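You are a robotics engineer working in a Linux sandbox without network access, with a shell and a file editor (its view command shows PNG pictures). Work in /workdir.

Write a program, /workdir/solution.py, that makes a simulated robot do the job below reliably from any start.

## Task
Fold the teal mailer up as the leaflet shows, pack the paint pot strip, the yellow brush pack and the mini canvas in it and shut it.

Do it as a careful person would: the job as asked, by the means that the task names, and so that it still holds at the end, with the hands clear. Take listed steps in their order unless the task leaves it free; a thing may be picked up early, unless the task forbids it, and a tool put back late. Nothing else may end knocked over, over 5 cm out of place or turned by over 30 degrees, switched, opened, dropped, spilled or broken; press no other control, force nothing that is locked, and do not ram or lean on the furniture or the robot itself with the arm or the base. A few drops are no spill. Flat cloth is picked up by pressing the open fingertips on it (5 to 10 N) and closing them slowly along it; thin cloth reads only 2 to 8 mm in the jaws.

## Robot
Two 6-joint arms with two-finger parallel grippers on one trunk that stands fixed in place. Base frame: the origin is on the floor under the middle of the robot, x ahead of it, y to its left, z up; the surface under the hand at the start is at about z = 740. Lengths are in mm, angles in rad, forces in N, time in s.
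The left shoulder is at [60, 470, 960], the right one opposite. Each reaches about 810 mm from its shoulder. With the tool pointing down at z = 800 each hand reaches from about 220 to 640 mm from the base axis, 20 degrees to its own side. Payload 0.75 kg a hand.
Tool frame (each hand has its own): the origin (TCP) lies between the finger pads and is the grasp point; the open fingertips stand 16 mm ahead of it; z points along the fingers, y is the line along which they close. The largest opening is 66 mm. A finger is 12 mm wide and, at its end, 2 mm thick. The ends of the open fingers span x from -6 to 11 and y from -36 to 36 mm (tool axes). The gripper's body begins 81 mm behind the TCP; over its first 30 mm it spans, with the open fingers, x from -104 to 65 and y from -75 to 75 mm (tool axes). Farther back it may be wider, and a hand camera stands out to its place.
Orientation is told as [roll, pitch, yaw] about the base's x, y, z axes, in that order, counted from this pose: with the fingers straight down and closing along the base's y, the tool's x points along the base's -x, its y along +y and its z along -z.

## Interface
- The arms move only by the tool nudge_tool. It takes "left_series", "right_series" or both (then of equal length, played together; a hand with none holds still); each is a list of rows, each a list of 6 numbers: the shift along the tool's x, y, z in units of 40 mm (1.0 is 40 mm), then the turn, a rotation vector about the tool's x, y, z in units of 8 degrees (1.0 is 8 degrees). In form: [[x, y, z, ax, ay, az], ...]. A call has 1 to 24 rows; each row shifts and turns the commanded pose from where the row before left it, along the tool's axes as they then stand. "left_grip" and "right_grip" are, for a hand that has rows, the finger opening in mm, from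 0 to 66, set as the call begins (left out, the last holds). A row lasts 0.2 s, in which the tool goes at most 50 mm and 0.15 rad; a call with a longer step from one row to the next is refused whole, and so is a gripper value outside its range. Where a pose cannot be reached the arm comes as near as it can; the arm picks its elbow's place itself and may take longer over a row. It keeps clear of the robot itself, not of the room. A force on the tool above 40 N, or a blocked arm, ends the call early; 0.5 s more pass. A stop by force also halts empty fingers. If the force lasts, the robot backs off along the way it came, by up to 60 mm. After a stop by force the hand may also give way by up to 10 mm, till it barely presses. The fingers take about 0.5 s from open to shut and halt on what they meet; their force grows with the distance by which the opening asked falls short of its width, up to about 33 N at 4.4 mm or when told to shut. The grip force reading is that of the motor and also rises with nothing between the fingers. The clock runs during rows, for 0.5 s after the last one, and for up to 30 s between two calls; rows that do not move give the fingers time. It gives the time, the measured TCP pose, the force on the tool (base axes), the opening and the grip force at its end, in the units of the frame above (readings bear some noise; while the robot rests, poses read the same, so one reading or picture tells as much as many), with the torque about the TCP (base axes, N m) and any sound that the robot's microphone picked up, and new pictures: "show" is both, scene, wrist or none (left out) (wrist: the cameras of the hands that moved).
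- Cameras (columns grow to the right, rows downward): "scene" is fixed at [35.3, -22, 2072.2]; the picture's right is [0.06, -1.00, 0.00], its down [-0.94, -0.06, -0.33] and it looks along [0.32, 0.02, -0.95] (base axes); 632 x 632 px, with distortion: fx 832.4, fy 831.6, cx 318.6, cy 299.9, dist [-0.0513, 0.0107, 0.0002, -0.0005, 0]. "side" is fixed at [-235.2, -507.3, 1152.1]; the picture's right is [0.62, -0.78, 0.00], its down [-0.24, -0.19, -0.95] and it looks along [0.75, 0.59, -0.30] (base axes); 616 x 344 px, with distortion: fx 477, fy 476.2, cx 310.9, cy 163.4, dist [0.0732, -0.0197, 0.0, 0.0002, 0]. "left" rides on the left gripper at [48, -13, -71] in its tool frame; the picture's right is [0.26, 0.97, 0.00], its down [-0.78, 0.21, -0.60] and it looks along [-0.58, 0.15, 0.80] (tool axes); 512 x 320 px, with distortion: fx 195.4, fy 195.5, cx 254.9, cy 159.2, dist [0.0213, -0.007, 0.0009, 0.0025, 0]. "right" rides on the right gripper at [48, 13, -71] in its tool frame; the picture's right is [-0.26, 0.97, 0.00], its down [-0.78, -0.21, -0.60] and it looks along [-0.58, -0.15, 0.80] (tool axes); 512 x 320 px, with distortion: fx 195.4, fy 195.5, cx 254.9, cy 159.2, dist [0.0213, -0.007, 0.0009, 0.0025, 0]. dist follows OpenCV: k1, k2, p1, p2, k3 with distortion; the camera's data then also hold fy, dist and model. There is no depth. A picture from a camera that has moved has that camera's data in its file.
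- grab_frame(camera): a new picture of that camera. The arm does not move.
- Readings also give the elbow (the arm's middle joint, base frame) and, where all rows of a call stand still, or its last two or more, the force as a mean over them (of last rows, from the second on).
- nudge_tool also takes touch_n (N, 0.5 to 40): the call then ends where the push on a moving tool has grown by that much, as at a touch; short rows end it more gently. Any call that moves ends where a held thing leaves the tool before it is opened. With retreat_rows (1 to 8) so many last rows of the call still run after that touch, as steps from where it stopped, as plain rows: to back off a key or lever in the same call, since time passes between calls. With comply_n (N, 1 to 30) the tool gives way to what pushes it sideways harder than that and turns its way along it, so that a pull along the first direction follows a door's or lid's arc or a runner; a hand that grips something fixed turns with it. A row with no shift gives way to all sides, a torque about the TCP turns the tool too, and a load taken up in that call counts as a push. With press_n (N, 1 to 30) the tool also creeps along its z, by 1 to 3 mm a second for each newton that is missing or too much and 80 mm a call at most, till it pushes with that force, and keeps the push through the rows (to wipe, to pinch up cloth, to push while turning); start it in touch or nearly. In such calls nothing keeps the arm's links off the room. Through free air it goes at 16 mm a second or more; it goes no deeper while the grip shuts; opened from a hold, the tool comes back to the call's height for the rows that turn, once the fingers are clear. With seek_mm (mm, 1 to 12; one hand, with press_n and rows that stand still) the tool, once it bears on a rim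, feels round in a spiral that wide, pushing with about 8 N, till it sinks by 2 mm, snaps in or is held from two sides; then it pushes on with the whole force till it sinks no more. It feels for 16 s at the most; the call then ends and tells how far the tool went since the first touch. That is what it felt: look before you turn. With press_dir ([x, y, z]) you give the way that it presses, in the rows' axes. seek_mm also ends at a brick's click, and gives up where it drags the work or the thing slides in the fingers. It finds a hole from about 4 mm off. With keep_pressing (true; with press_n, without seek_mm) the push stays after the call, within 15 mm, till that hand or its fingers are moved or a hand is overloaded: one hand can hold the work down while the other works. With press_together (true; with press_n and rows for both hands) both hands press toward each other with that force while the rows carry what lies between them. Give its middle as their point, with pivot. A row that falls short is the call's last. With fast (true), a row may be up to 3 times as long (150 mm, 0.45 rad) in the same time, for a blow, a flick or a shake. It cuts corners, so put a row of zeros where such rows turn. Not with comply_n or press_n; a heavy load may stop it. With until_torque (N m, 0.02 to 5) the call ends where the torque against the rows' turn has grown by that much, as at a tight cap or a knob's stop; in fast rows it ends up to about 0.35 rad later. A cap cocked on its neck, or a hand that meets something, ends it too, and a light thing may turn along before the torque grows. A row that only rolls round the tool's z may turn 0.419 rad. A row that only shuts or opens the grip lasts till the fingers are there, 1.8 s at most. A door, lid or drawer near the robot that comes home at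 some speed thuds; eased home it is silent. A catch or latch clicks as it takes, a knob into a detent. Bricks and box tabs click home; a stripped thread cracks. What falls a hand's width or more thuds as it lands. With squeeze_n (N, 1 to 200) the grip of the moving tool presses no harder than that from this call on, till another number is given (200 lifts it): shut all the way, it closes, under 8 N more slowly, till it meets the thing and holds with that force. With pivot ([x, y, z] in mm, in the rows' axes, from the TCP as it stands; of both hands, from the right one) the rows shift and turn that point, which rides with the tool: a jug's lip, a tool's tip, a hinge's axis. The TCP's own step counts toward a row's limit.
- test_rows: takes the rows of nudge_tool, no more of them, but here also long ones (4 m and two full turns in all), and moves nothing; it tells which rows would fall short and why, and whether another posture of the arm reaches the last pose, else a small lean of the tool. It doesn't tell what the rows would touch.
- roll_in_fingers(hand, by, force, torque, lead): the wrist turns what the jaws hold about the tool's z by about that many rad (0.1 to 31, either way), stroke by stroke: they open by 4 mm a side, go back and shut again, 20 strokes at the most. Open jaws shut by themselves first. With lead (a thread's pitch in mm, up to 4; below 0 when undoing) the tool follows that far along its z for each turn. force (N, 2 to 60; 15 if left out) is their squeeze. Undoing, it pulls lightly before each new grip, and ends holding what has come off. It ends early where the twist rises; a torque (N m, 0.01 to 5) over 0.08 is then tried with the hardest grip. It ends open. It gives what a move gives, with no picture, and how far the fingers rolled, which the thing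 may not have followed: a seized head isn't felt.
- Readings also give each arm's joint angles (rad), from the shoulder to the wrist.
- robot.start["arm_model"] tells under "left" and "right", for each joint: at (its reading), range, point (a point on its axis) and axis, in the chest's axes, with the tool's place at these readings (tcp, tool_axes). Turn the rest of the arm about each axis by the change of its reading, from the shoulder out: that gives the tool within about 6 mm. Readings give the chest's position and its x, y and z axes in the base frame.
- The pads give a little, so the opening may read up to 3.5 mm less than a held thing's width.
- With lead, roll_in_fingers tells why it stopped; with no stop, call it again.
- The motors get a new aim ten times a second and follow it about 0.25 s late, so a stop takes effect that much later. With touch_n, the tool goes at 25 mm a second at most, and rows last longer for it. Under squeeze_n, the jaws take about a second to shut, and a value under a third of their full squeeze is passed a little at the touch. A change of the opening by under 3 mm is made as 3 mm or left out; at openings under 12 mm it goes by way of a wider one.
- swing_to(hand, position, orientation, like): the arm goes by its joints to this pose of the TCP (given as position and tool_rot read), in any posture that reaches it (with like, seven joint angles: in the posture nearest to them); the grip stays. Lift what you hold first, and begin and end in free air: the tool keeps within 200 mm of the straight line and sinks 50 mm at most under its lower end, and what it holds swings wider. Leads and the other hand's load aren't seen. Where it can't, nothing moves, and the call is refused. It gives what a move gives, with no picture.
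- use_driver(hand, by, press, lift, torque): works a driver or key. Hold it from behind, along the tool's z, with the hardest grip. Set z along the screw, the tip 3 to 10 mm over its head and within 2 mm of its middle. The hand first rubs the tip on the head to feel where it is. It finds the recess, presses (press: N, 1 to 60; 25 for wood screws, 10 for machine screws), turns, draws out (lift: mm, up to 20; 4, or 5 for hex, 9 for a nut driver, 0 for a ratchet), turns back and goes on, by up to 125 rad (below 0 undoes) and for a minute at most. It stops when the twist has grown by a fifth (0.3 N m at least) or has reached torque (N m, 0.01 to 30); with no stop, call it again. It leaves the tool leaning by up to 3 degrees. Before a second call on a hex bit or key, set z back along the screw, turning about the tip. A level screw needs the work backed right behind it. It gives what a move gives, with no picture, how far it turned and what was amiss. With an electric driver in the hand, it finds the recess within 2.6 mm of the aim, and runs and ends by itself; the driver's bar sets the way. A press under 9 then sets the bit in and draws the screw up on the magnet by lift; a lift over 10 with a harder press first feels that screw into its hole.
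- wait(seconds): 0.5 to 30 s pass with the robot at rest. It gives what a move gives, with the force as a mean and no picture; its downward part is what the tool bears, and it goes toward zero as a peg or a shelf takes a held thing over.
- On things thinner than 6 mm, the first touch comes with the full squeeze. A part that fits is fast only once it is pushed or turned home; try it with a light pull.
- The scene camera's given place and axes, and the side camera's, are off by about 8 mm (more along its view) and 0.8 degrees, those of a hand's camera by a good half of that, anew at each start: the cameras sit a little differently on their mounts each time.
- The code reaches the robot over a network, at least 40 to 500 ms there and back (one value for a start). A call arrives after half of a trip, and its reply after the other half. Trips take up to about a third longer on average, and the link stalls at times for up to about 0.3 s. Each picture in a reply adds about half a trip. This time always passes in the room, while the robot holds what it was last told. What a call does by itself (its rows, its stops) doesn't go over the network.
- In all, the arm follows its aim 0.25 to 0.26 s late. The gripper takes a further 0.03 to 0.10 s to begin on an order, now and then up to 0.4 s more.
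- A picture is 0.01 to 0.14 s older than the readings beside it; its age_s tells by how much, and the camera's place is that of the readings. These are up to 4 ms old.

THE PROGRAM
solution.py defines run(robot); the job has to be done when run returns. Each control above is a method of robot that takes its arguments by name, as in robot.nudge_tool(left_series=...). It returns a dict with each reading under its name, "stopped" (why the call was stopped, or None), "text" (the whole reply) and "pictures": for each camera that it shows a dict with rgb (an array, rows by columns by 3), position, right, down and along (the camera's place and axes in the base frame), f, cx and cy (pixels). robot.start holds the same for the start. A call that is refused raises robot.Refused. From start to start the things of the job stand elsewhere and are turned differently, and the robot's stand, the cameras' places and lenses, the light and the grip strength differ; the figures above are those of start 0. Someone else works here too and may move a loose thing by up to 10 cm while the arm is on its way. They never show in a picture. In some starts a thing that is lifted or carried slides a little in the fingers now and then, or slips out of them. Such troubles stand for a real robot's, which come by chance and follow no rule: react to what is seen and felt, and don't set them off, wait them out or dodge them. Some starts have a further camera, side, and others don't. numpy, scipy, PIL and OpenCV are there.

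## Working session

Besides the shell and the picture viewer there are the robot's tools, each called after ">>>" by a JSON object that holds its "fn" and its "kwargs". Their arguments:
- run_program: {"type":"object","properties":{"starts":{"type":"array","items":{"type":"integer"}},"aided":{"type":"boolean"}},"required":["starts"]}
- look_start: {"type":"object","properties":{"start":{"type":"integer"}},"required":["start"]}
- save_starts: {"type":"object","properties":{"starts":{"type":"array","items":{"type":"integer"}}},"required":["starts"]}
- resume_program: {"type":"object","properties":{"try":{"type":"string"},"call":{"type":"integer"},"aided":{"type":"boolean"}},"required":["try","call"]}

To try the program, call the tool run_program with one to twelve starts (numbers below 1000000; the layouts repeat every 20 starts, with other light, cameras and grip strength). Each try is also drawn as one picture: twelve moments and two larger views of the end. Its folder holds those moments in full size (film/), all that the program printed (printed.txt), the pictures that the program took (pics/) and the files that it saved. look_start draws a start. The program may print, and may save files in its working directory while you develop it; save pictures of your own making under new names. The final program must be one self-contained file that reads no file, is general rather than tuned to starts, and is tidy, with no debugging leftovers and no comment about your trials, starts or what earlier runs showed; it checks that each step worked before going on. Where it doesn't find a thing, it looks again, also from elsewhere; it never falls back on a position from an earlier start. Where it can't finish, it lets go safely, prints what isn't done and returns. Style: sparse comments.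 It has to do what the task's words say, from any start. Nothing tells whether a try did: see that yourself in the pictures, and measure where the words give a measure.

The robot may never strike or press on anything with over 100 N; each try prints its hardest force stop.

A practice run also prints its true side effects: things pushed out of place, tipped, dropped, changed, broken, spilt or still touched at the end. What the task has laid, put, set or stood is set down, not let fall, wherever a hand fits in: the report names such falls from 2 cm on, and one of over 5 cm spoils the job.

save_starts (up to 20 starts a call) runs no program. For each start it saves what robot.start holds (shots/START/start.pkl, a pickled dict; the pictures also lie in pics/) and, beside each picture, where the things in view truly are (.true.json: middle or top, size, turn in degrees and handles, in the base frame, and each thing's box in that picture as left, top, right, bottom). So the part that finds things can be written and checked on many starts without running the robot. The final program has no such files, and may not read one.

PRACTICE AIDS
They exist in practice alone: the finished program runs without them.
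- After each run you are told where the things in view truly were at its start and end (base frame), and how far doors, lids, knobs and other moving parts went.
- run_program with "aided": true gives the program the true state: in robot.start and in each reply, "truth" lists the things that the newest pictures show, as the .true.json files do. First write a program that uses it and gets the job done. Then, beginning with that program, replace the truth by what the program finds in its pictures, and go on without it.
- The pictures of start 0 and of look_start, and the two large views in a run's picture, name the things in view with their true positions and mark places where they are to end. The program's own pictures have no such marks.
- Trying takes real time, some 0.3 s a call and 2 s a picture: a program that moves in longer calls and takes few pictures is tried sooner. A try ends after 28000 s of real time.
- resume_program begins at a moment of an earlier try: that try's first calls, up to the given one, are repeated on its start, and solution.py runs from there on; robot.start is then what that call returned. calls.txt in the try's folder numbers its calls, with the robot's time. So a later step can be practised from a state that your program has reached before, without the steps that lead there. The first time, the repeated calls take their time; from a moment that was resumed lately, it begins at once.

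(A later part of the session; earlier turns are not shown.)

View /workdir/tmp/v.png

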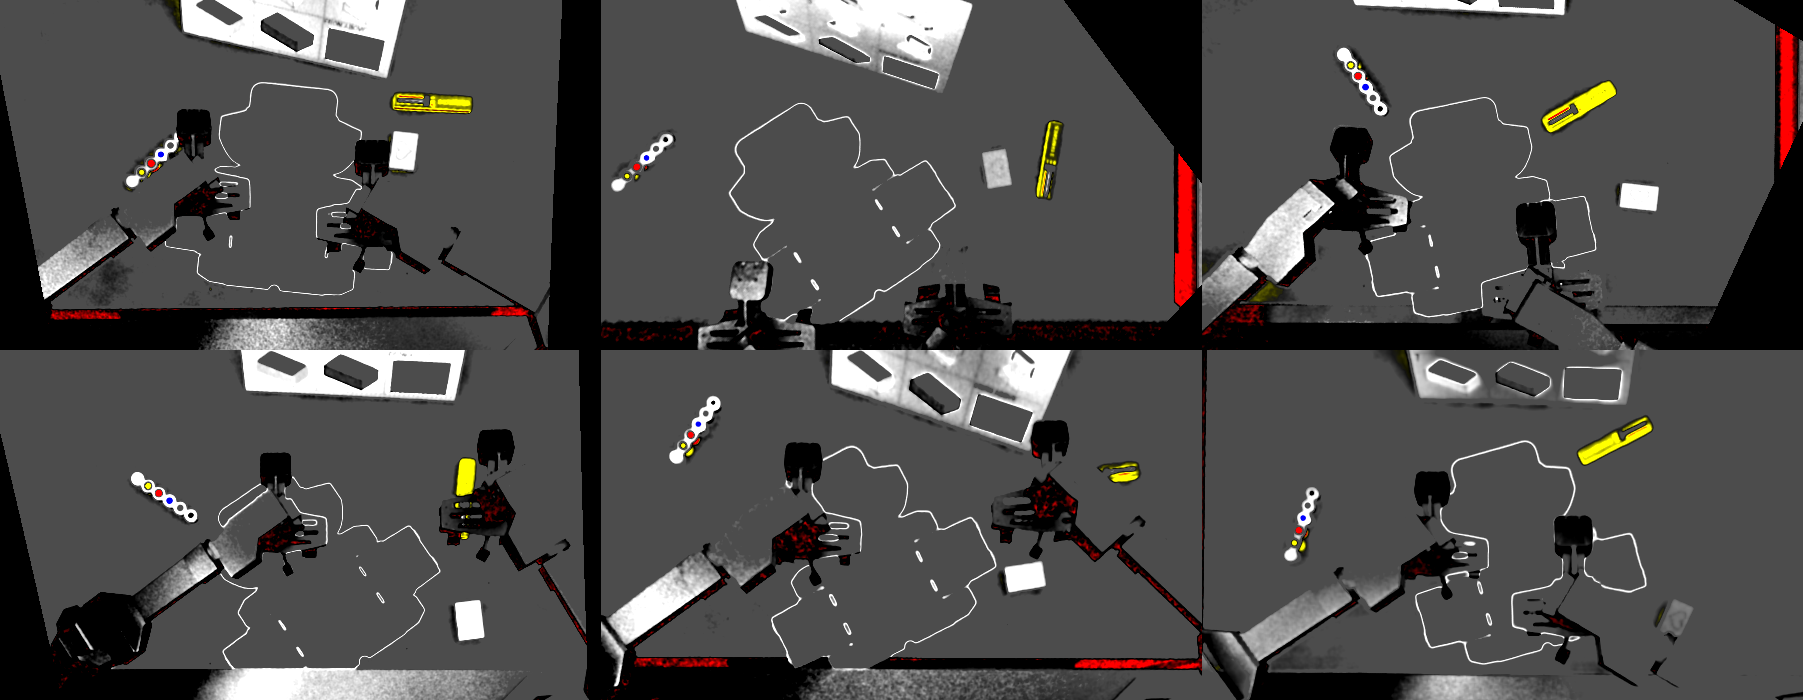

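```bash
cd /workdir && ls -la . src dev && cat src/a_core.py
```

```text
.:
total 100
drwxr-xr-x  9 agent agent  4096 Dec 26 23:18 .
drwxr-xr-x 22 root  root   4096 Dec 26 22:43 ..
drwxr-xr-x  2 agent agent  4096 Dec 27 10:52 dev
drwxr-xr-x  2 agent agent  4096 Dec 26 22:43 pics
drwxr-xr-x 70 agent agent  4096 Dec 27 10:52 runs
drwxr-xr-x 22 agent agent  4096 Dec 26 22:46 shots
-rw-r--r--  1 agent agent 62182 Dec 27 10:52 solution.py
drwxr-xr-x  2 agent agent  4096 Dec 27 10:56 src
drwxr-xr-x  3 agent agent  4096 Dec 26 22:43 start0
drwxr-xr-x  2 agent agent  4096 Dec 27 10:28 tmp

dev:
total 248
drwxr-xr-x 2 agent agent  4096 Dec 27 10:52 .
drwxr-xr-x 9 agent agent  4096 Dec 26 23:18 ..
-rw-r--r-- 1 agent agent   738 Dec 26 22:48 base0.py
-rw-r--r-- 1 agent agent  4183 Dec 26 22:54 base1.py
-rw-r--r-- 1 agent agent  2906 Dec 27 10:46 dry.py
-rw-r--r-- 1 agent agent  2105 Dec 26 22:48 e1.py
-rw-r--r-- 1 agent agent  1021 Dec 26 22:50 e2.py
-rw-r--r-- 1 agent agent  1099 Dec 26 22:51 e3.py
-rw-r--r-- 1 agent agent  1980 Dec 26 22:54 e4.py
-rw-r--r-- 1 agent agent  1281 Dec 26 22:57 e5.py
-rw-r--r-- 1 agent agent  2423 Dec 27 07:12 hand.py
-rw-r--r-- 1 agent agent  2123 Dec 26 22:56 kin0.py
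-rw-r--r-- 1 agent agent   703 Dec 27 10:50 lib.py
-rwxr-xr-x 1 agent agent   213 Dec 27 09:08 mk
-rw-r--r-- 1 agent agent   863 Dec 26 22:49 mont.py
-rw-r--r-- 1 agent agent  1223 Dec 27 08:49 opt.py
-rw-r--r-- 1 agent agent 19449 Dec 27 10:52 prim.py
-rw-r--r-- 1 agent agent  1736 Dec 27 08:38 scan.py
-rw-r--r-- 1 agent agent  6701 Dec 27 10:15 stages.py
-rw-r--r-- 1 agent agent   704 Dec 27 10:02 tr.py
-rw-r--r-- 1 agent agent  4081 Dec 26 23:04 vis0.py
-rw-r--r-- 1 agent agent  1248 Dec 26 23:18 x1.py
-rw-r--r-- 1 agent agent  1614 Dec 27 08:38 x10.py
-rw-r--r-- 1 agent agent  1363 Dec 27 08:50 x11.py
-rw-r--r-- 1 agent agent  1243 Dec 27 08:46 x12.py
-rw-r--r-- 1 agent agent   557 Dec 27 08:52 x13.py
-rw-r--r-- 1 agent agent   621 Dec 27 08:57 x14.py
-rw-r--r-- 1 agent agent  1230 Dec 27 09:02 x15.py
-rw-r--r-- 1 agent agent   534 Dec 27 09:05 x16.py
-rw-r--r-- 1 agent agent   475 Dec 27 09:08 x17.py
-rw-r--r-- 1 agent agent   545 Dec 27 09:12 x18.py
-rw-r--r-- 1 agent agent    78 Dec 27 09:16 x19.py
-rw-r--r-- 1 agent agent  1036 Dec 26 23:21 x2.py
-rw-r--r-- 1 agent agent   610 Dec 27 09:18 x20.py
-rw-r--r-- 1 agent agent   993 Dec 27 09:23 x21.py
-rw-r--r-- 1 agent agent  1179 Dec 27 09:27 x22.py
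-rw-r--r-- 1 agent agent   537 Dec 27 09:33 x23.py
-rw-r--r-- 1 agent agent   543 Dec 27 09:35 x24.py
-rw-r--r-- 1 agent agent   160 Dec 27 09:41 x25.py
-rw-r--r-- 1 agent agent   523 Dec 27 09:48 x26.py
-rw-r--r-- 1 agent agent   739 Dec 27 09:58 x27.py
-rw-r--r-- 1 agent agent   439 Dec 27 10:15 x28.py
-rw-r--r-- 1 agent agent    80 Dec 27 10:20 x29.py
-rw-r--r-- 1 agent agent  2867 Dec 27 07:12 x3.py
-rw-r--r-- 1 agent agent   617 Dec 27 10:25 x30.py
-rw-r--r-- 1 agent agent   754 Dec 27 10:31 x31.py
-rw-r--r-- 1 agent agent   302 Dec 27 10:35 x32.py
-rw-r--r-- 1 agent agent   664 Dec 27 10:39 x33.py
-rw-r--r-- 1 agent agent   257 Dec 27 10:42 x34.py
-rw-r--r-- 1 agent agent   422 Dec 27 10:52 x35.py
-rw-r--r-- 1 agent agent  2393 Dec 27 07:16 x4.py
-rw-r--r-- 1 agent agent  1347 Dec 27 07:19 x5.py
-rw-r--r-- 1 agent agent  1187 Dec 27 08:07 x6.py
-rw-r--r-- 1 agent agent  1689 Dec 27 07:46 x7.py
-rw-r--r-- 1 agent agent  1593 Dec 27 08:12 x8.py
-rw-r--r-- 1 agent agent   974 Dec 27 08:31 x9.py

src:
total 56
drwxr-xr-x 2 agent agent  4096 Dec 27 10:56 .
drwxr-xr-x 9 agent agent  4096 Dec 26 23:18 ..
-rw-r--r-- 1 agent agent 12290 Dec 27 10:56 a_core.py
-rw-r--r-- 1 agent agent 10460 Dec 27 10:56 b_vision.py
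-rw-r--r-- 1 agent agent  4029 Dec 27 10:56 b_vision2.py
-rw-r--r-- 1 agent agent  4323 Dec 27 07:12 c_job.py
-rw-r--r-- 1 agent agent  4798 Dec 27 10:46 dbg.py
import re

import cv2
import numpy as np
from scipy.optimize import least_squares
from scipy.spatial.transform import Rotation

TABLE = 740.0
DOWN = np.diag([-1.0, 1.0, -1.0])
TIP = np.array([2.5, 0.0, 16.0])
UPPER, CRANK, FORE, HAND = 300.0, 59.55, 300.0, 199.7
Q_MIN = np.array([-3.0, -1.78, 0.3, -3.0, -1.8, -3.0])
Q_MAX = np.array([3.0, 1.2, 3.05, 3.0, 2.15, 3.0])
STIFFNESS = np.array([120.0, 265.0, 230.0, 100.0, 120.0, 40.0]) * 1000
SAG, SAG_AT_REST = np.array([0, -0.16, -0.15, -0.67, -0.43, 0]), np.array([0, -0.12, -0.28, 0, 0.08, 0])
FRICTION, FRICTION_PER_LOAD = np.array([0.25, 0.23, 0.4, 0.07, 0.04, 0.25]), np.array([0, 0.08, 0, 0.27, 0.3, 0])
UPRIGHT = np.array([0.7, 0.4, 1.6, 0, 0.9, 0])
CAL_SIGMA = np.r_[np.radians([2, 1.5, 1.5, 3, 3, 3]), [9.0] * 3, [7.0] * 3, np.radians([0.7] * 3)]


class Failed(Exception):
    pass


def vec(*a):
    return np.array(a, float)


def norm(v):
    return float(np.linalg.norm(v))


def unit(v):
    return np.asarray(v, float) / (norm(v) + 1e-12)


def cos_sin(deg):
    return np.cos(np.radians(deg)), np.sin(np.radians(deg))


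def expm(w):
    return cv2.Rodrigues(np.asarray(w, float))[0]


def logm(R):
    return Rotation.from_matrix(R).as_rotvec()


def turn(axis, rad):
    c, s = np.cos(rad), np.sin(rad)
    if axis == 0:
        return np.array([[1, 0, 0], [0, c, -s], [0, s, c]])
    if axis == 1:
        return np.array([[c, 0, s], [0, 1, 0], [-s, 0, c]])
    return np.array([[c, -s, 0], [s, c, 0], [0, 0, 1]])


def rx(deg):
    return turn(0, np.radians(deg))


def ry(deg):
    return turn(1, np.radians(deg))


def rz(deg):
    return turn(2, np.radians(deg))


def chain(side, q):
    """TCP, tool axes, and a point and direction of each joint axis."""
    shoulder = vec(60, 470 * side, 960)
    A = turn(2, -side * q[0])
    B = A @ turn(1, q[1])
    C = B @ turn(1, q[2])
    D = C @ turn(2, -side * q[3])
    E = D @ turn(1, q[4])
    R = E @ turn(2, -side * q[5])
    elbow = shoulder + B @ vec(CRANK, 0, UPPER)
    wrist = elbow + C[:, 2] * FORE
    points = np.array([shoulder, shoulder, elbow, wrist, wrist, wrist])
    axes = np.array([-side * A[:, 2], A[:, 1], B[:, 1], -side * C[:, 2], D[:, 1], -side * E[:, 2]])
    return wrist + R[:, 2] * HAND, R, points, axes


def gravity_load(R, points, axes):
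    """Torque of the links' weight about each joint, N m."""
    hand = 64 * R[:, 2]
    fore = hand + 1.03 * (points[3] - points[2])
    upper = fore + 1.66 * (points[2] - points[1])
    return np.sum(np.cross([upper, upper, fore, hand, hand, hand], [0, 0, -0.00981]) * axes, 1)


def inverse(side, p, R, near):
    """Joint angles for a TCP pose, or None beyond reach."""
    w = p - R[:, 2] * HAND - vec(60, 470 * side, 960)
    upper, crank = np.hypot(UPPER, CRANK), np.arctan2(CRANK, UPPER)
    c = (w @ w - upper ** 2 - FORE ** 2) / (2 * upper * FORE)
    if abs(c) > 1:
        return None
    bend = np.arccos(c)
    q0 = -side * np.arctan2(w[1], w[0])
    q1 = np.arctan2(np.hypot(w[0], w[1]), w[2]) - np.arctan2(FORE * np.sin(bend), upper + FORE * c) - crank
    N = (turn(2, -side * q0) @ turn(1, q1 + bend + crank)).T @ R
    f = 1 if near[4] > 0 else -1
    q = vec(q0, q1, bend + crank, -side * np.arctan2(f * N[1, 2], f * N[0, 2]),
            f * np.arccos(np.clip(N[2, 2], -1, 1)), -side * np.arctan2(f * N[2, 1], -f * N[2, 0]))
    q[[3, 5]] = near[[3, 5]] + (q[[3, 5]] - near[[3, 5]] + np.pi) % (2 * np.pi) - np.pi
    return q


class Pose:
    """Place of the fingertips' middle, tool axes, and the force that the tips are to exert."""

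    def __init__(self, p, R, force=(0, 0, 0)):
        self.p, self.R, self.force = vec(*p), R, vec(*force)

    def shifted(self, d):
        return Pose(self.p + d, self.R, self.force)

    def pushing(self, force):
        return Pose(self.p, self.R, force)

    def toward(self, other, t):
        return Pose(self.p + (other.p - self.p) * t, self.R @ expm(logm(self.R.T @ other.R) * t),
                    self.force + (other.force - self.force) * t)


class Arm:
    """One arm, with its calibration (joint zeros, shoulder shift, camera mount) and its friction."""

    def __init__(self, name, start):
        self.name, self.side = name, 1 if name == 'left' else -1
        self.cal = np.zeros(15)
        self.lag = np.zeros((2, 6))
        self.read(start)
        p, R = chain(self.side, self.q)[:2]
        picture = start['pictures'][name]
        self.mount = R.T @ (picture['position'] - p), R.T @ camera_axes(picture)
        self.restart(self.q)

    def read(self, reply):
        self.joints = np.array(reply[self.name + '_joint angles'])
        R = Rotation.from_euler('xyz', reply[self.name + '_tool_rot']).as_matrix() @ DOWN
        coarse = np.delete(self.joints, 2)
        q = inverse(self.side, vec(*reply[self.name + '_position']), R, coarse)
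        self.q = q if q is not None and np.abs(q - coarse).max() < 0.01 else coarse
        self.width = reply[self.name + '_width']
        self.felt = vec(*reply.get(self.name + '_mean force', reply[self.name + '_contact_force']))

    def restart(self, command):
        self.command, self.aim, self.way, self.lost = command, self.q, np.zeros(6), True
        self.goal = self.pose()

    def pose(self, q=None, cal=None):
        cal = self.cal if cal is None else cal
        p, R = chain(self.side, (self.q if q is None else q) + cal[:6])[:2]
        return Pose(p + cal[6:9] + R @ TIP, R)

    def solve(self, pose, near=None):
        near = self.q if near is None else near
        q = inverse(self.side, pose.p - pose.R @ TIP - self.cal[6:9], pose.R, near + self.cal[:6])
        if q is None or np.any(q - self.cal[:6] < Q_MIN) or np.any(q - self.cal[:6] > Q_MAX):
            return None
        return q - self.cal[:6]

    def route(self, *poses):
        """Straight legs for the tips, on which the hand turns as the joints would have it."""
        path, last = [], self.goal
        for pose in poses:
            a, b = self.solve(last, UPRIGHT), self.solve(pose, UPRIGHT)
            if a is None or b is None:
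                raise Failed('a pose is out of the %s arm\'s reach' % self.name)
            n = int(np.abs(b - a)[3:].max() / 0.3) + 1
            path += [Pose(last.p + (pose.p - last.p) * k / n, self.pose(a + (b - a) * k / n).R)
                     for k in range(1, n)] + [pose]
            last = pose
        return path

    def camera_pose(self, q, cal=None):
        cal = self.cal if cal is None else cal
        tool = self.pose(q, cal)
        return tool.p + tool.R @ (self.mount[0] + cal[9:12] - TIP), tool.R @ expm(cal[12:]) @ self.mount[1]

    def joints_of(self, picture):
        R = camera_axes(picture) @ self.mount[1].T
        q = inverse(self.side, picture['position'] - R @ self.mount[0], R, self.q)
        return self.q if q is None else q

    def row_to(self, pose, near):
        """The row that leads to a pose, with the joints' friction and give allowed for."""
        q = self.solve(pose, near)
        if q is None:
            raise Failed('a pose is out of the %s arm\'s reach' % self.name)
        p, R, points, axes = chain(self.side, q)
        aim = q + np.cross(axes, p + R @ TIP - points) @ pose.force / STIFFNESS
        moved = np.abs(aim - self.aim) > 4e-4
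        self.way = np.where(moved, np.sign(aim - self.aim), self.way)
        self.aim = np.where(moved, aim, self.aim)
        load = gravity_load(R, points, axes)
        lag = SAG * load + SAG_AT_REST + self.way * (FRICTION + FRICTION_PER_LOAD * np.abs(load))
        command = aim + np.radians(lag) + np.where(self.way > 0, self.lag[1], self.lag[0]) * np.abs(self.way)
        p0, R0 = chain(self.side, self.command)[:2]
        p1, R1 = chain(self.side, command)[:2]
        self.command = command
        return q, np.r_[R0.T @ (p1 - p0) / 40, logm(R0.T @ R1) / np.radians(8)].tolist()

    def learn(self):
        """After a free move: what is left of the error is friction."""
        error = np.clip(self.aim - self.q, -0.006, 0.006)
        for k, way in enumerate((-1, 1)):
            self.lag[k] = np.clip(self.lag[k] + error * np.where(self.way == way, 0.35, 0.15), -0.025, 0.025)
        self.aim = np.where(error * self.way < -2e-3, self.q, self.aim)


def camera_axes(picture):
    u, _, vt = np.linalg.svd(np.array([picture['right'], picture['down'], picture['along']]).T)
    return u @ vt


class Rig:
    """Moves both arms along paths that are given in true space."""

    def __init__(self, robot):
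        self.robot = robot
        self.left, self.right = Arm('left', robot.start), Arm('right', robot.start)
        self.arms = self.left, self.right
        self.heard = ''

    def call(self, name, **args):
        reply = getattr(self.robot, name)(**args)
        if 'left_position' in reply:
            for arm in self.arms:
                arm.read(reply)
        self.heard += ' '.join(line for line in reply['text'].splitlines() if line.startswith('heard'))
        return reply

    def swing(self, arm, pose):
        """Sets the command outright, so that it is known exactly."""
        arm.goal = pose
        arm.row_to(pose, arm.q)
        p, R = chain(arm.side, arm.command)[:2]
        try:
            self.call('swing_to', hand=arm.name, position=p.tolist(), like=np.insert(arm.command, 2, 0).tolist(),
                      orientation=Rotation.from_matrix(R @ DOWN).as_euler('xyz').tolist())
            arm.lost = False
        except self.robot.Refused:
            arm.restart(arm.q)

    def move(self, paths, step=25.0, grip=None, free=False, hold=1, loosely=3, **args):
        """Plays the paths (lists of poses) together. Returns the last reply."""
        paths = {arm: [arm.goal] + (path if isinstance(path, list) else [path]) for arm, path in paths.items()}
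        poses = {arm: [] for arm in paths}
        for k in range(1, max(map(len, paths.values()))):
            legs = {arm: (path[min(k - 1, len(path) - 1)], path[min(k, len(path) - 1)]) for arm, path in paths.items()}
            n = int(np.ceil(max(max(1, norm(b.p - a.p) / step, norm(b.force - a.force) / 5,
                                    norm(logm(a.R.T @ b.R)) / min(0.1, step * 0.012)) for a, b in legs.values())))
            for arm, (a, b) in legs.items():
                poses[arm] += [a.toward(b, (i + 1) / n) for i in range(n)]
        for arm in paths:
            q = arm.q
            for pose in poses[arm]:
                q = arm.solve(pose, q)
                if q is None:
                    raise Failed('a pose is out of the %s arm\'s reach' % arm.name)
            poses[arm] += poses[arm][-1:] * hold
        for arm, opening in (grip or {}).items():
            args[arm.name + '_grip'] = float(opening)
        show = args.pop('show', None)
        first, total = 0, len(poses[arm])
        while first < total:
            rows = {}
            for arm in paths:
                q, rows[arm.name + '_series'] = arm.q, []
                for arm.goal in poses[arm][first:first + 24]:
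                    q, row = arm.row_to(arm.goal, q)
                    rows[arm.name + '_series'].append(row)
            if show and first + 24 >= total:
                rows['show'] = show
            reply = self.call('nudge_tool', **rows, **args)
            if not reply['stopped']:
                first += 24
                continue
            for arm in paths:
                arm.restart(arm.q)
                self.swing(arm, arm.pose())
            row = re.search(r'row (\d+).*held thing left', reply['stopped'])
            if not (row and loosely):
                return reply
            first = min(first + max(int(row.group(1)) - 1, 0), total - 1)
            loosely -= 1
        for arm in paths:
            if free is True or free is arm:
                self.swing(arm, arm.goal) if arm.lost else arm.learn()
        return reply

    def reach(self, paths, tolerance=1.6, **args):
        """A move through free air that is corrected until the tips are in place."""
        reply = self.move(paths, free=True, **args)
        for _ in range(3):
            off = {arm: arm.goal for arm in paths if norm(arm.goal.p - arm.pose().p) > tolerance}
            if not off or reply['stopped']:
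                break
            reply = self.move(off, free=True)
        return reply
```

```bash
cd /workdir && cat src/b_vision.py src/b_vision2.py src/c_job.py
```

```text
CARD = 2.7
HALF_OUTLINE = [(-110, 0), (-113, 7), (-120, 10), (-120, 101), (-117.8, 102), (-116, 133), (-102, 157), (-67, 157),
                (-61.5, 155), (-61.5, 163), (-58, 164), (-55, 226.7), (55, 226.7), (58, 164), (61.5, 163),
                (61.5, 155), (67, 157), (102, 157), (116, 133), (118, 102), (122, 95), (125, 100), (129, 107.5),
                (136, 117), (148, 127.5), (172, 141.5), (216, 141.5), (233, 94), (240.5, 93), (241, 88), (274, 88),
                (283, 85.5), (289.5, 79), (292, 70), (292, 0)]
OUTLINE = np.array(HALF_OUTLINE + [(u, -v) for u, v in HALF_OUTLINE[-2:0:-1]], float)

SIDES = {1: 'left', -1: 'right'}


class Panel:
    """A panel of the flat blank: u runs from the front wall to the lid, v to the left."""

    def __init__(self, parent, hinge, outward, outline):
        self.parent, self.outline = parent, np.array(outline, float)
        self.hinge, self.outward = vec(*hinge, CARD / 2), vec(*outward, 0)


def make_panels():
    whole = lambda half: half + [(u, -v) for u, v in half[::-1] if v]
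    panels = {
        'base': Panel(None, (0, 0), (0, 0), whole([(-61.5, 103.2), (61.5, 103.2)])),
        'front wall': Panel('base', (-61.5, 0), (-1, 0),
                            whole([(-110, 0), (-113, 7), (-120, 10), (-120, 100), (-61.5, 100)])),
        'back wall': Panel('base', (61.5, 0), (1, 0), whole([(61.5, 100), (120.4, 100)])),
        'lid': Panel('back wall', (120.4, 0), (1, 0), whole([(120.4, 92), (240.2, 92)])),
        'tuck flap': Panel('lid', (240.2, 0), (1, 0), whole([(240.2, 88), (274, 88), (283, 85.5), (289.5, 79),
                                                             (292, 70)]))}
    ear = [(64, 100), (67, 157), (102, 157), (116, 133), (118, 100)]
    wing = [(123, 92), (125, 100), (129, 107.5), (136, 117), (148, 127.5), (172, 141.5), (216, 141.5), (233, 92)]
    for s, side in SIDES.items():
        for name, parent, hinge, outline in (
                ('front ear', 'front wall', 100, [(-u, v) for u, v in ear]),
                ('back ear', 'back wall', 100, ear),
                ('outer wall', 'base', 103.2, [(-61.5, 103.2), (-61.5, 162.4), (61.5, 162.4), (61.5, 103.2)]),
                ('wall top', side + ' outer wall', 162.4, [(-60, 162.4), (-58, 169.1), (58, 169.1), (60, 162.4)]),
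                ('inner wall', side + ' wall top', 169.1, [(-58, 169.1), (-55, 226.7), (55, 226.7), (58, 169.1)]),
                ('lid wing', 'lid', 92, wing)):
            panels[side + ' ' + name] = Panel(parent, (0, s * hinge), (0, s), [(u, s * v) for u, v in outline])
    return panels


PANELS = make_panels()


def folded(angles):
    """For each panel the turn and shift that take it from the flat blank to its folded place."""
    frames = {'base': (np.eye(3), np.zeros(3))}
    for name, panel in PANELS.items():
        if panel.parent:
            R, t = frames[panel.parent]
            E = turn(1, -panel.outward[0] * np.radians(angles.get(name, 0))) if panel.outward[0] else \
                turn(0, panel.outward[1] * np.radians(angles.get(name, 0)))
            frames[name] = R @ E, t + R @ (panel.hinge - E @ panel.hinge)
    return frames


class View:
    """A picture with the best known pose of its camera."""

    def __init__(self, picture, place, axes):
        self.lens = {k: picture[k] for k in ('f', 'cx', 'cy')}
        self.lens.update(fy=picture.get('fy', picture['f']), dist=picture.get('dist', np.zeros(5)))
        self.c, self.R = place, axes
        self.rgb = cv2.GaussianBlur(picture['rgb'].astype(np.float32), (0, 0), 0.7)
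        red, green = self.rgb[..., 0], self.rgb[..., 1]
        self.teal = (green - red) / (green + red + 20)
        self.light = self.rgb.mean(2)

    def project(self, points, nudge=None):
        c, R = (self.c, self.R) if nudge is None else (self.c + nudge[:3], expm(nudge[3:]) @ self.R)
        X = (points - c) @ R
        depth = np.maximum(X[..., 2], 1)
        x, y = X[..., 0] / depth, X[..., 1] / depth
        k1, k2, p1, p2, k3 = self.lens['dist']
        r2 = np.minimum(x * x + y * y, 3.2)
        g = 1 + r2 * (k1 + r2 * (k2 + r2 * k3))
        return np.stack([self.lens['f'] * (x * g + 2 * p1 * x * y + p2 * (r2 + 2 * x * x)) + self.lens['cx'],
                         self.lens['fy'] * (y * g + p1 * (r2 + 2 * y * y) + 2 * p2 * x * y) + self.lens['cy']], -1)

    def depth(self, points):
        return (points - self.c) @ self.R[:, 2]

    def nudge(self, d):
        self.c, self.R = self.c + d[:3], expm(d[3:]) @ self.R

    def table_colour(self):
        r, g, b = np.log(self.rgb[::4, ::4] + 10).reshape(-1, 3).T
        features = np.c_[r - b, g - r, (r + g + b) / 3]
        table = (r - b > 0.25) & (r - b < 1.2) & (g < r) & (g > r - 0.45) & (g > 4.4)
        return np.float32(np.median(features[table], 0) if table.sum() > 200 else (0.5, -0.2, 5))

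    def from_above(self, image, middle, half, res, z):
        """The image as it lies on the level z: rows run along x, columns along y."""
        ticks = np.arange(-half, half + 1e-6, res)
        x, y = np.meshgrid(middle[0] + ticks, middle[1] + ticks, indexing='ij')
        points = np.stack([x, y, np.full_like(x, z)], -1)
        pixels = np.where(self.depth(points)[..., None] > 20, self.project(points), -9)
        return sample(image, pixels)


def sample(image, pixels):
    pixels = pixels.astype(np.float32)
    return cv2.remap(image, pixels[..., 0], pixels[..., 1], cv2.INTER_LINEAR, borderValue=(np.nan,) * 4)


def along_polygon(corners, spacing):
    """Points on a polygon's sides, and the sides' directions."""
    points, ways = [], []
    for a, b in zip(corners, np.roll(corners, -1, 0)):
        n = int(norm(b - a) / spacing)
        points += [a + (b - a) * (i + 0.5) / n for i in range(n)]
        ways += [unit(b - a)] * n
    return np.array(points), np.array(ways)


def on_table(place, points):
    """From the mailer's frame (x, y, yaw in degrees) to the base frame."""
    return vec(place[0], place[1], TABLE) + points @ rz(place[2]).T


def search_blank(view, middle, half, yaws):
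    """Coarse place of the flat blank, by matching its shape."""
    res = 5.0
    teal = view.from_above(view.teal, middle, half, res, TABLE + CARD)
    light = view.from_above(view.light, middle, half, res, TABLE + CARD)
    card = teal > 0.15
    if card.sum() < 500:
        return None
    score = np.float32(card - 0.5 * ((teal < -0.03) & (light > 1.4 * np.median(light[card]))))
    pad, best = 66, (0, None)
    score = np.pad(score, pad)
    for yaw in yaws:
        shape = np.zeros((2 * pad + 1,) * 2, np.uint8)
        corners = OUTLINE @ rz(yaw)[:2, :2].T / res + pad
        cv2.fillPoly(shape, [np.round(corners[:, ::-1] * 16).astype(np.int32)], 1, shift=4)
        match = cv2.matchTemplate(score, shape.astype(np.float32), cv2.TM_CCORR)
        i, j = np.unravel_index(match.argmax(), match.shape)
        if match[i, j] > best[0]:
            best = match[i, j], vec(middle[0] - half + i * res, middle[1] - half + j * res, yaw)
    return best[1] if best[0] > 0.6 * card.sum() else None


def outline_edges(view, points, ways, outward, radius):
    """Where teal ends and something lighter begins, looked for across each model edge."""
    at = view.project(points)
    t = view.project(points + ways) - at
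    normal = np.c_[-t[:, 1], t[:, 0]] / (np.linalg.norm(t, axis=1)[:, None] + 1e-9)
    normal *= np.sign(np.sum(normal * (view.project(points + outward) - at), 1))[:, None]
    d = np.arange(-radius - 3, radius + 3.01, 0.5)
    lines = at[:, None] + normal[:, None] * d[None, :, None]
    teal, light = sample(view.teal, lines), sample(view.light, lines)
    fall = teal[:, 4:-8] - teal[:, 8:-4]
    ok = (teal[:, :-12] > 0.15) & (teal[:, 12:] < 0) & (light[:, 12:] > 0.8 * light[:, :-12]) & np.isfinite(fall)
    score = np.where(ok, fall, 0) * (1 - 0.3 * (d[6:-6] / radius) ** 2)
    k, i = score.argmax(1), np.arange(len(at))
    good = (score[i, k] > 0.08) & (view.depth(points) > 20) & (k > 0) & (k < score.shape[1] - 1)
    k = np.clip(k, 1, score.shape[1] - 2)
    a, b, c = score[i, k - 1], score[i, k], score[i, k + 1]
    offset = d[6:-6][k] + 0.25 * np.clip((c - a) / (2 * b - a - c + 1e-9), -1, 1)
    return good, at + normal * offset[:, None], normal


def fit_camera_to_blank(view, place, radii=(16, 11, 7, 4, 3, 3)):
    """Moves the view's camera till the blank's outline fits. Returns the fit's information matrix."""
    flat, ways = along_polygon(OUTLINE, 4)
    points = on_table(place, np.c_[flat, np.full(len(flat), CARD)])
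    ways = np.c_[ways, np.zeros(len(ways))] @ rz(place[2]).T
    outward = np.cross([0, 0, 1.0], ways)
    scale = vec(1, 1, 1, 0.005, 0.005, 0.005)
    for radius in radii:
        good, target, normal = outline_edges(view, points, ways, outward, radius)
        if good.sum() < 50:
            return None
        damping = 0.3 if radius > 8 else 0.02
        fit = least_squares(lambda x: np.r_[np.sum((view.project(points[good], x * scale) - target[good])
                                                   * normal[good], 1), x * damping],
                            np.zeros(6), loss='cauchy', f_scale=max(0.5, radius / 5))
        view.nudge(fit.x * scale)
    if np.median(np.abs(fit.fun[:-6])) > 0.5:
        return None
    J = fit.jac / scale
    return J.T @ J


def sight_blank(view, place, half=450, spread=9):
    """The camera's pose in the blank's frame and the weight of that measurement, or None."""
    found = search_blank(view, place, half, place[2] + np.arange(-spread, spread + 1, 3))
    if found is None:
        return None
    c, R = view.c, view.R
    information = fit_camera_to_blank(view, found)
    if information is None:
        return None
    rays = (on_table(found, np.array([[0, 0, 0], [0, 99, 0], [0, -99, 0]])) - view.c) @ view.R @ R.T
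    middle, a, b = c + rays * (TABLE - c[2]) / rays[:, 2:]
    seen = vec(middle[0], middle[1], np.degrees(np.arctan2(b[0] - a[0], a[1] - b[1])))
    M = rz(found[2])
    frame = np.kron(np.eye(2), M)
    floor = np.diag(np.r_[[0.7] * 3, np.radians([0.2] * 3)] ** 2)
    covariance = frame.T @ np.linalg.inv(information) @ frame * 4 + floor
    return (M.T @ (view.c - vec(found[0], found[1], TABLE)), M.T @ view.R,
            np.linalg.inv(np.linalg.cholesky(covariance)), seen)


def sight_error(sight, c, R, place):
    M = rz(place[2])
    return sight[2] @ np.r_[M.T @ (c - vec(place[0], place[1], TABLE)) - sight[0], logm(M.T @ R @ sight[1].T)]


STRIP, BRUSHES, CANVAS = 'paint pot strip', 'yellow brush pack', 'mini canvas'
SIZES = {STRIP: (154, 24, 19), BRUSHES: (155, 28, 16), CANVAS: (76, 51, 16)}


def ramp(x, low, high):
    return np.clip((x - low) / (high - low), 0, 1)


def colour_maps(view, middle, half, res, z):
    """How white, yellow, red, blue or bare each spot on the level z looks, judged against the table around it."""
    r, g, b = np.log(np.nan_to_num(view.from_above(view.rgb, middle, half, res, z)) + 10).transpose(2, 0, 1)
    features = np.dstack([r - b, g - r, (r + g + b) / 3])
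    overall = view.table_colour()
    bare = np.float32(np.all(np.abs(features - overall) < (0.28, 0.14, 0.6), 2))[..., None]
    small = cv2.resize(np.dstack([features * bare, bare]), None, fx=res / 15, fy=res / 15, interpolation=cv2.INTER_AREA)
    small = cv2.resize(cv2.GaussianBlur(small, (0, 0), 4), r.shape)
    warm, green, light = (features - (small[..., :3] + 0.01 * overall) / (small[..., 3:] + 0.01)).transpose(2, 0, 1)
    lit, teal = ramp(light, -1.1, -0.7), ramp(np.minimum(green - 0.3, g - b + 0.2), 0, 0.2)
    maps = {'white': lit * ramp(-warm, 0.1, 0.25) * ramp(warm, -1.0, -0.7) * (1 - teal),
            'yellow': lit * ramp(warm + 0.3 * np.minimum(light + 0.2, 0), 0.2, 0.45) * ramp(green, -0.45, -0.3),
            'red': ramp(-green, 0.25, 0.5), 'blue': ramp(b - g, 0, 0.15) * ramp(-warm, 0.6, 0.9)}
    maps['bare'] = np.maximum(teal, lit * (1 - ramp(np.abs(warm), 0.1, 0.25)))
    return {name: np.float32(m) for name, m in maps.items()}


def item_pattern(name, yaw, res, side):
    """Weights for the colour maps. The item's flank, which shows as a band toward side, counts for nothing."""
    length, width, _ = SIZES[name]
    n = int((length / 2 + 22) / res)
    x, y = np.mgrid[-n:n + 1, -n:n + 1] * res
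    c, s = cos_sin(yaw)

    def beyond(shift):
        u, v = (x - shift[0]) * c + (y - shift[1]) * s, (y - shift[1]) * c - (x - shift[0]) * s
        if name == STRIP:
            return np.hypot(np.minimum(np.abs(u % 26 - 13), 13) + np.maximum(np.abs(u) - 78, 0), v) - 12
        return np.maximum(np.abs(u) - length / 2, np.abs(v) - width / 2)

    within = lambda d: ramp(-d, -res / 2, res / 2)
    top, whole = beyond((0, 0)), np.min([beyond(side * k) for k in (0, 0.5, 1)], 0)
    inside, around = within(top), within(whole - 7) - within(whole)
    if name == STRIP:
        pot = lambda u: within(np.hypot(x - u * c, y - u * s) - 7)
        pattern = {'white': inside - sum(pot(u) for u in (-39, -13, 13, 39, 65)) - around / 2, 'bare': -inside / 2,
                   'yellow': 1.5 * pot(-39), 'red': 3 * pot(-13), 'blue': 3 * pot(13)}
    else:
        pattern = {'yellow' if name == BRUSHES else 'white': inside - around, 'bare': around / 4 - inside}
    total = sum(np.maximum(p, 0).sum() for p in pattern.values())
    return {colour: np.float32(p / total) for colour, p in pattern.items()}


def match_item(view, name, middle, reach, res, yaws, level):
    length, _, height = SIZES[name]
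    n = int(reach / res)
    maps = colour_maps(view, middle, (n + int((length / 2 + 22) / res)) * res, res, level + height)
    side = (view.c[:2] - middle[:2]) * height / (view.c[2] - level)
    best = -1, None
    for yaw in yaws:
        match = sum(cv2.matchTemplate(maps[colour], weights, cv2.TM_CCORR)
                    for colour, weights in item_pattern(name, yaw, res, side).items())
        i, j = np.unravel_index(match.argmax(), match.shape)
        if match[i, j] > best[0]:
            best = match[i, j], vec(middle[0] + (i - n) * res, middle[1] + (j - n) * res, yaw)
    return best


def find_item(view, name, middle, reach, level=TABLE, yaws=None):
    """Score and place (x, y, yaw) of the best match for an item that lies on the given level."""
    yaws = np.arange(0, 360 if name == STRIP else 180, 5) if yaws is None else yaws
    _, place = match_item(view, name, vec(*middle[:2]), reach, 3.0, yaws, level)
    return match_item(view, name, place[:2], 9, 1.0, place[2] + np.arange(-5, 5.1, 1), level)


def tool(lean_u=0, lean_v=0, spin=0):
    """Tool axes: the hand leans toward +u and +v by these angles, and is spun about its fingers."""
    lean = vec(-lean_v, lean_u, 0)
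    return expm(np.radians(lean)) @ rz(spin) @ DOWN


class Job(Rig):
    def __init__(self, robot):
        super().__init__(robot)
        self.scene_fix = np.zeros(6)
        self.place = None

    def view_of(self, name, picture):
        if name == 'scene':
            view = View(picture, picture['position'], camera_axes(picture))
            view.nudge(self.scene_fix)
            return view
        arm = self.left if name == 'left' else self.right
        q = arm.joints_of(picture)
        view = View(picture, *arm.camera_pose(q))
        view.q = q
        return view

    def look(self, name):
        return self.view_of(name, self.call('grab_frame', camera=name)['pictures'][name])

    def at(self, p, R, force=(0, 0, 0)):
        """A pose that is given in the mailer's frame."""
        M = rz(self.place[2])
        return Pose(on_table(self.place, vec(*p)), M @ R, M @ vec(*force))

    def parked(self, arm):
        return Pose((130, 190 * arm.side, 1000), tool(spin=-70 * arm.side))

    def calibrate(self):
        """Finds both arms' errors, the scene camera's and the blank's place from views of the blank."""
        stations = [(330, 170, 940, 0, 10, -20), (400, 130, 860, -20, 0, 20), (330, 150, 830, 10, 45, -70),
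                    (430, 170, 850, 0, 20, -125), (340, 120, 820, 0, 0, -60), (340, 130, 820, -20, 0, 15),
                    (400, 140, 840, 15, 50, -20), (330, 130, 850, 20, 15, -100)]
        for _ in range(3):
            before = self.sight_from_scene()
            self.place = before[1][3]
            sights = []
            for x, y, z, lean_u, lean_v, spin in stations:
                poses = {arm: Pose((x, y * arm.side, z), tool(lean_u, lean_v * arm.side, spin * arm.side))
                         for arm in self.arms}
                pictures = self.move(poses, step=35, free=True, hold=2, show='wrist')['pictures']
                for arm in self.arms:
                    view = self.view_of(arm.name, pictures[arm.name])
                    sight = sight_blank(view, self.place + vec(0, 0, 0))
                    if sight is not None:
                        sights.append((arm, view.q, sight))
                self.solve_calibration(before, sights)
            self.move({arm: [arm.goal.shifted((0, 40 * arm.side, 100)), self.parked(arm)] for arm in self.arms},
                      step=35, free=True)
            after = self.sight_from_scene()
            self.sights = sights
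            if norm(after[1][3] - before[1][3]) < 9 and min(sum(s[0] is arm for s in sights) for arm in self.arms) > 4:
                return
        raise Failed('the hand cameras could not be matched to the blank')

    def sight_from_scene(self):
        for _ in range(3):
            picture = self.call('grab_frame', camera='scene')['pictures']['scene']
            sight = sight_blank(self.view_of('scene', picture), vec(320, 0, 0), half=500, spread=66)
            if sight is not None:
                return (picture['position'], camera_axes(picture)), sight
        raise Failed('no flat mailer in sight')

    def solve_calibration(self, scene, sights):
        sigma = np.r_[CAL_SIGMA, CAL_SIGMA, [10.0] * 3, np.radians([0.8] * 3), 100, 100, 20]
        mean = np.r_[np.zeros(36), self.place]
        (c, R), scene_sight = scene

        def errors(z):
            x = mean + z * sigma
            cal = {self.left: x[:15], self.right: x[15:30]}
            out = [sight_error(sight, *arm.camera_pose(q, cal[arm]), x[36:]) for arm, q, sight in sights]
            out = [e / (1 + e @ e / 40) ** 0.25 for e in out]
            return np.concatenate([z, sight_error(scene_sight, c + x[30:33], expm(x[33:36]) @ R, x[36:])] + out)

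        now = np.r_[self.left.cal, self.right.cal, self.scene_fix, self.place]
        fit = least_squares(errors, (now - mean) / sigma, method='lm', xtol=1e-4, ftol=1e-4)
        x = mean + fit.x * sigma
        self.left.cal, self.right.cal, self.scene_fix, self.place = x[:15], x[15:30], x[30:36], x[36:]
        self.misfit = np.linalg.norm(fit.fun[39:].reshape(-1, 6), axis=1)
        for arm in self.arms:
            arm.goal = arm.pose(arm.aim)
```

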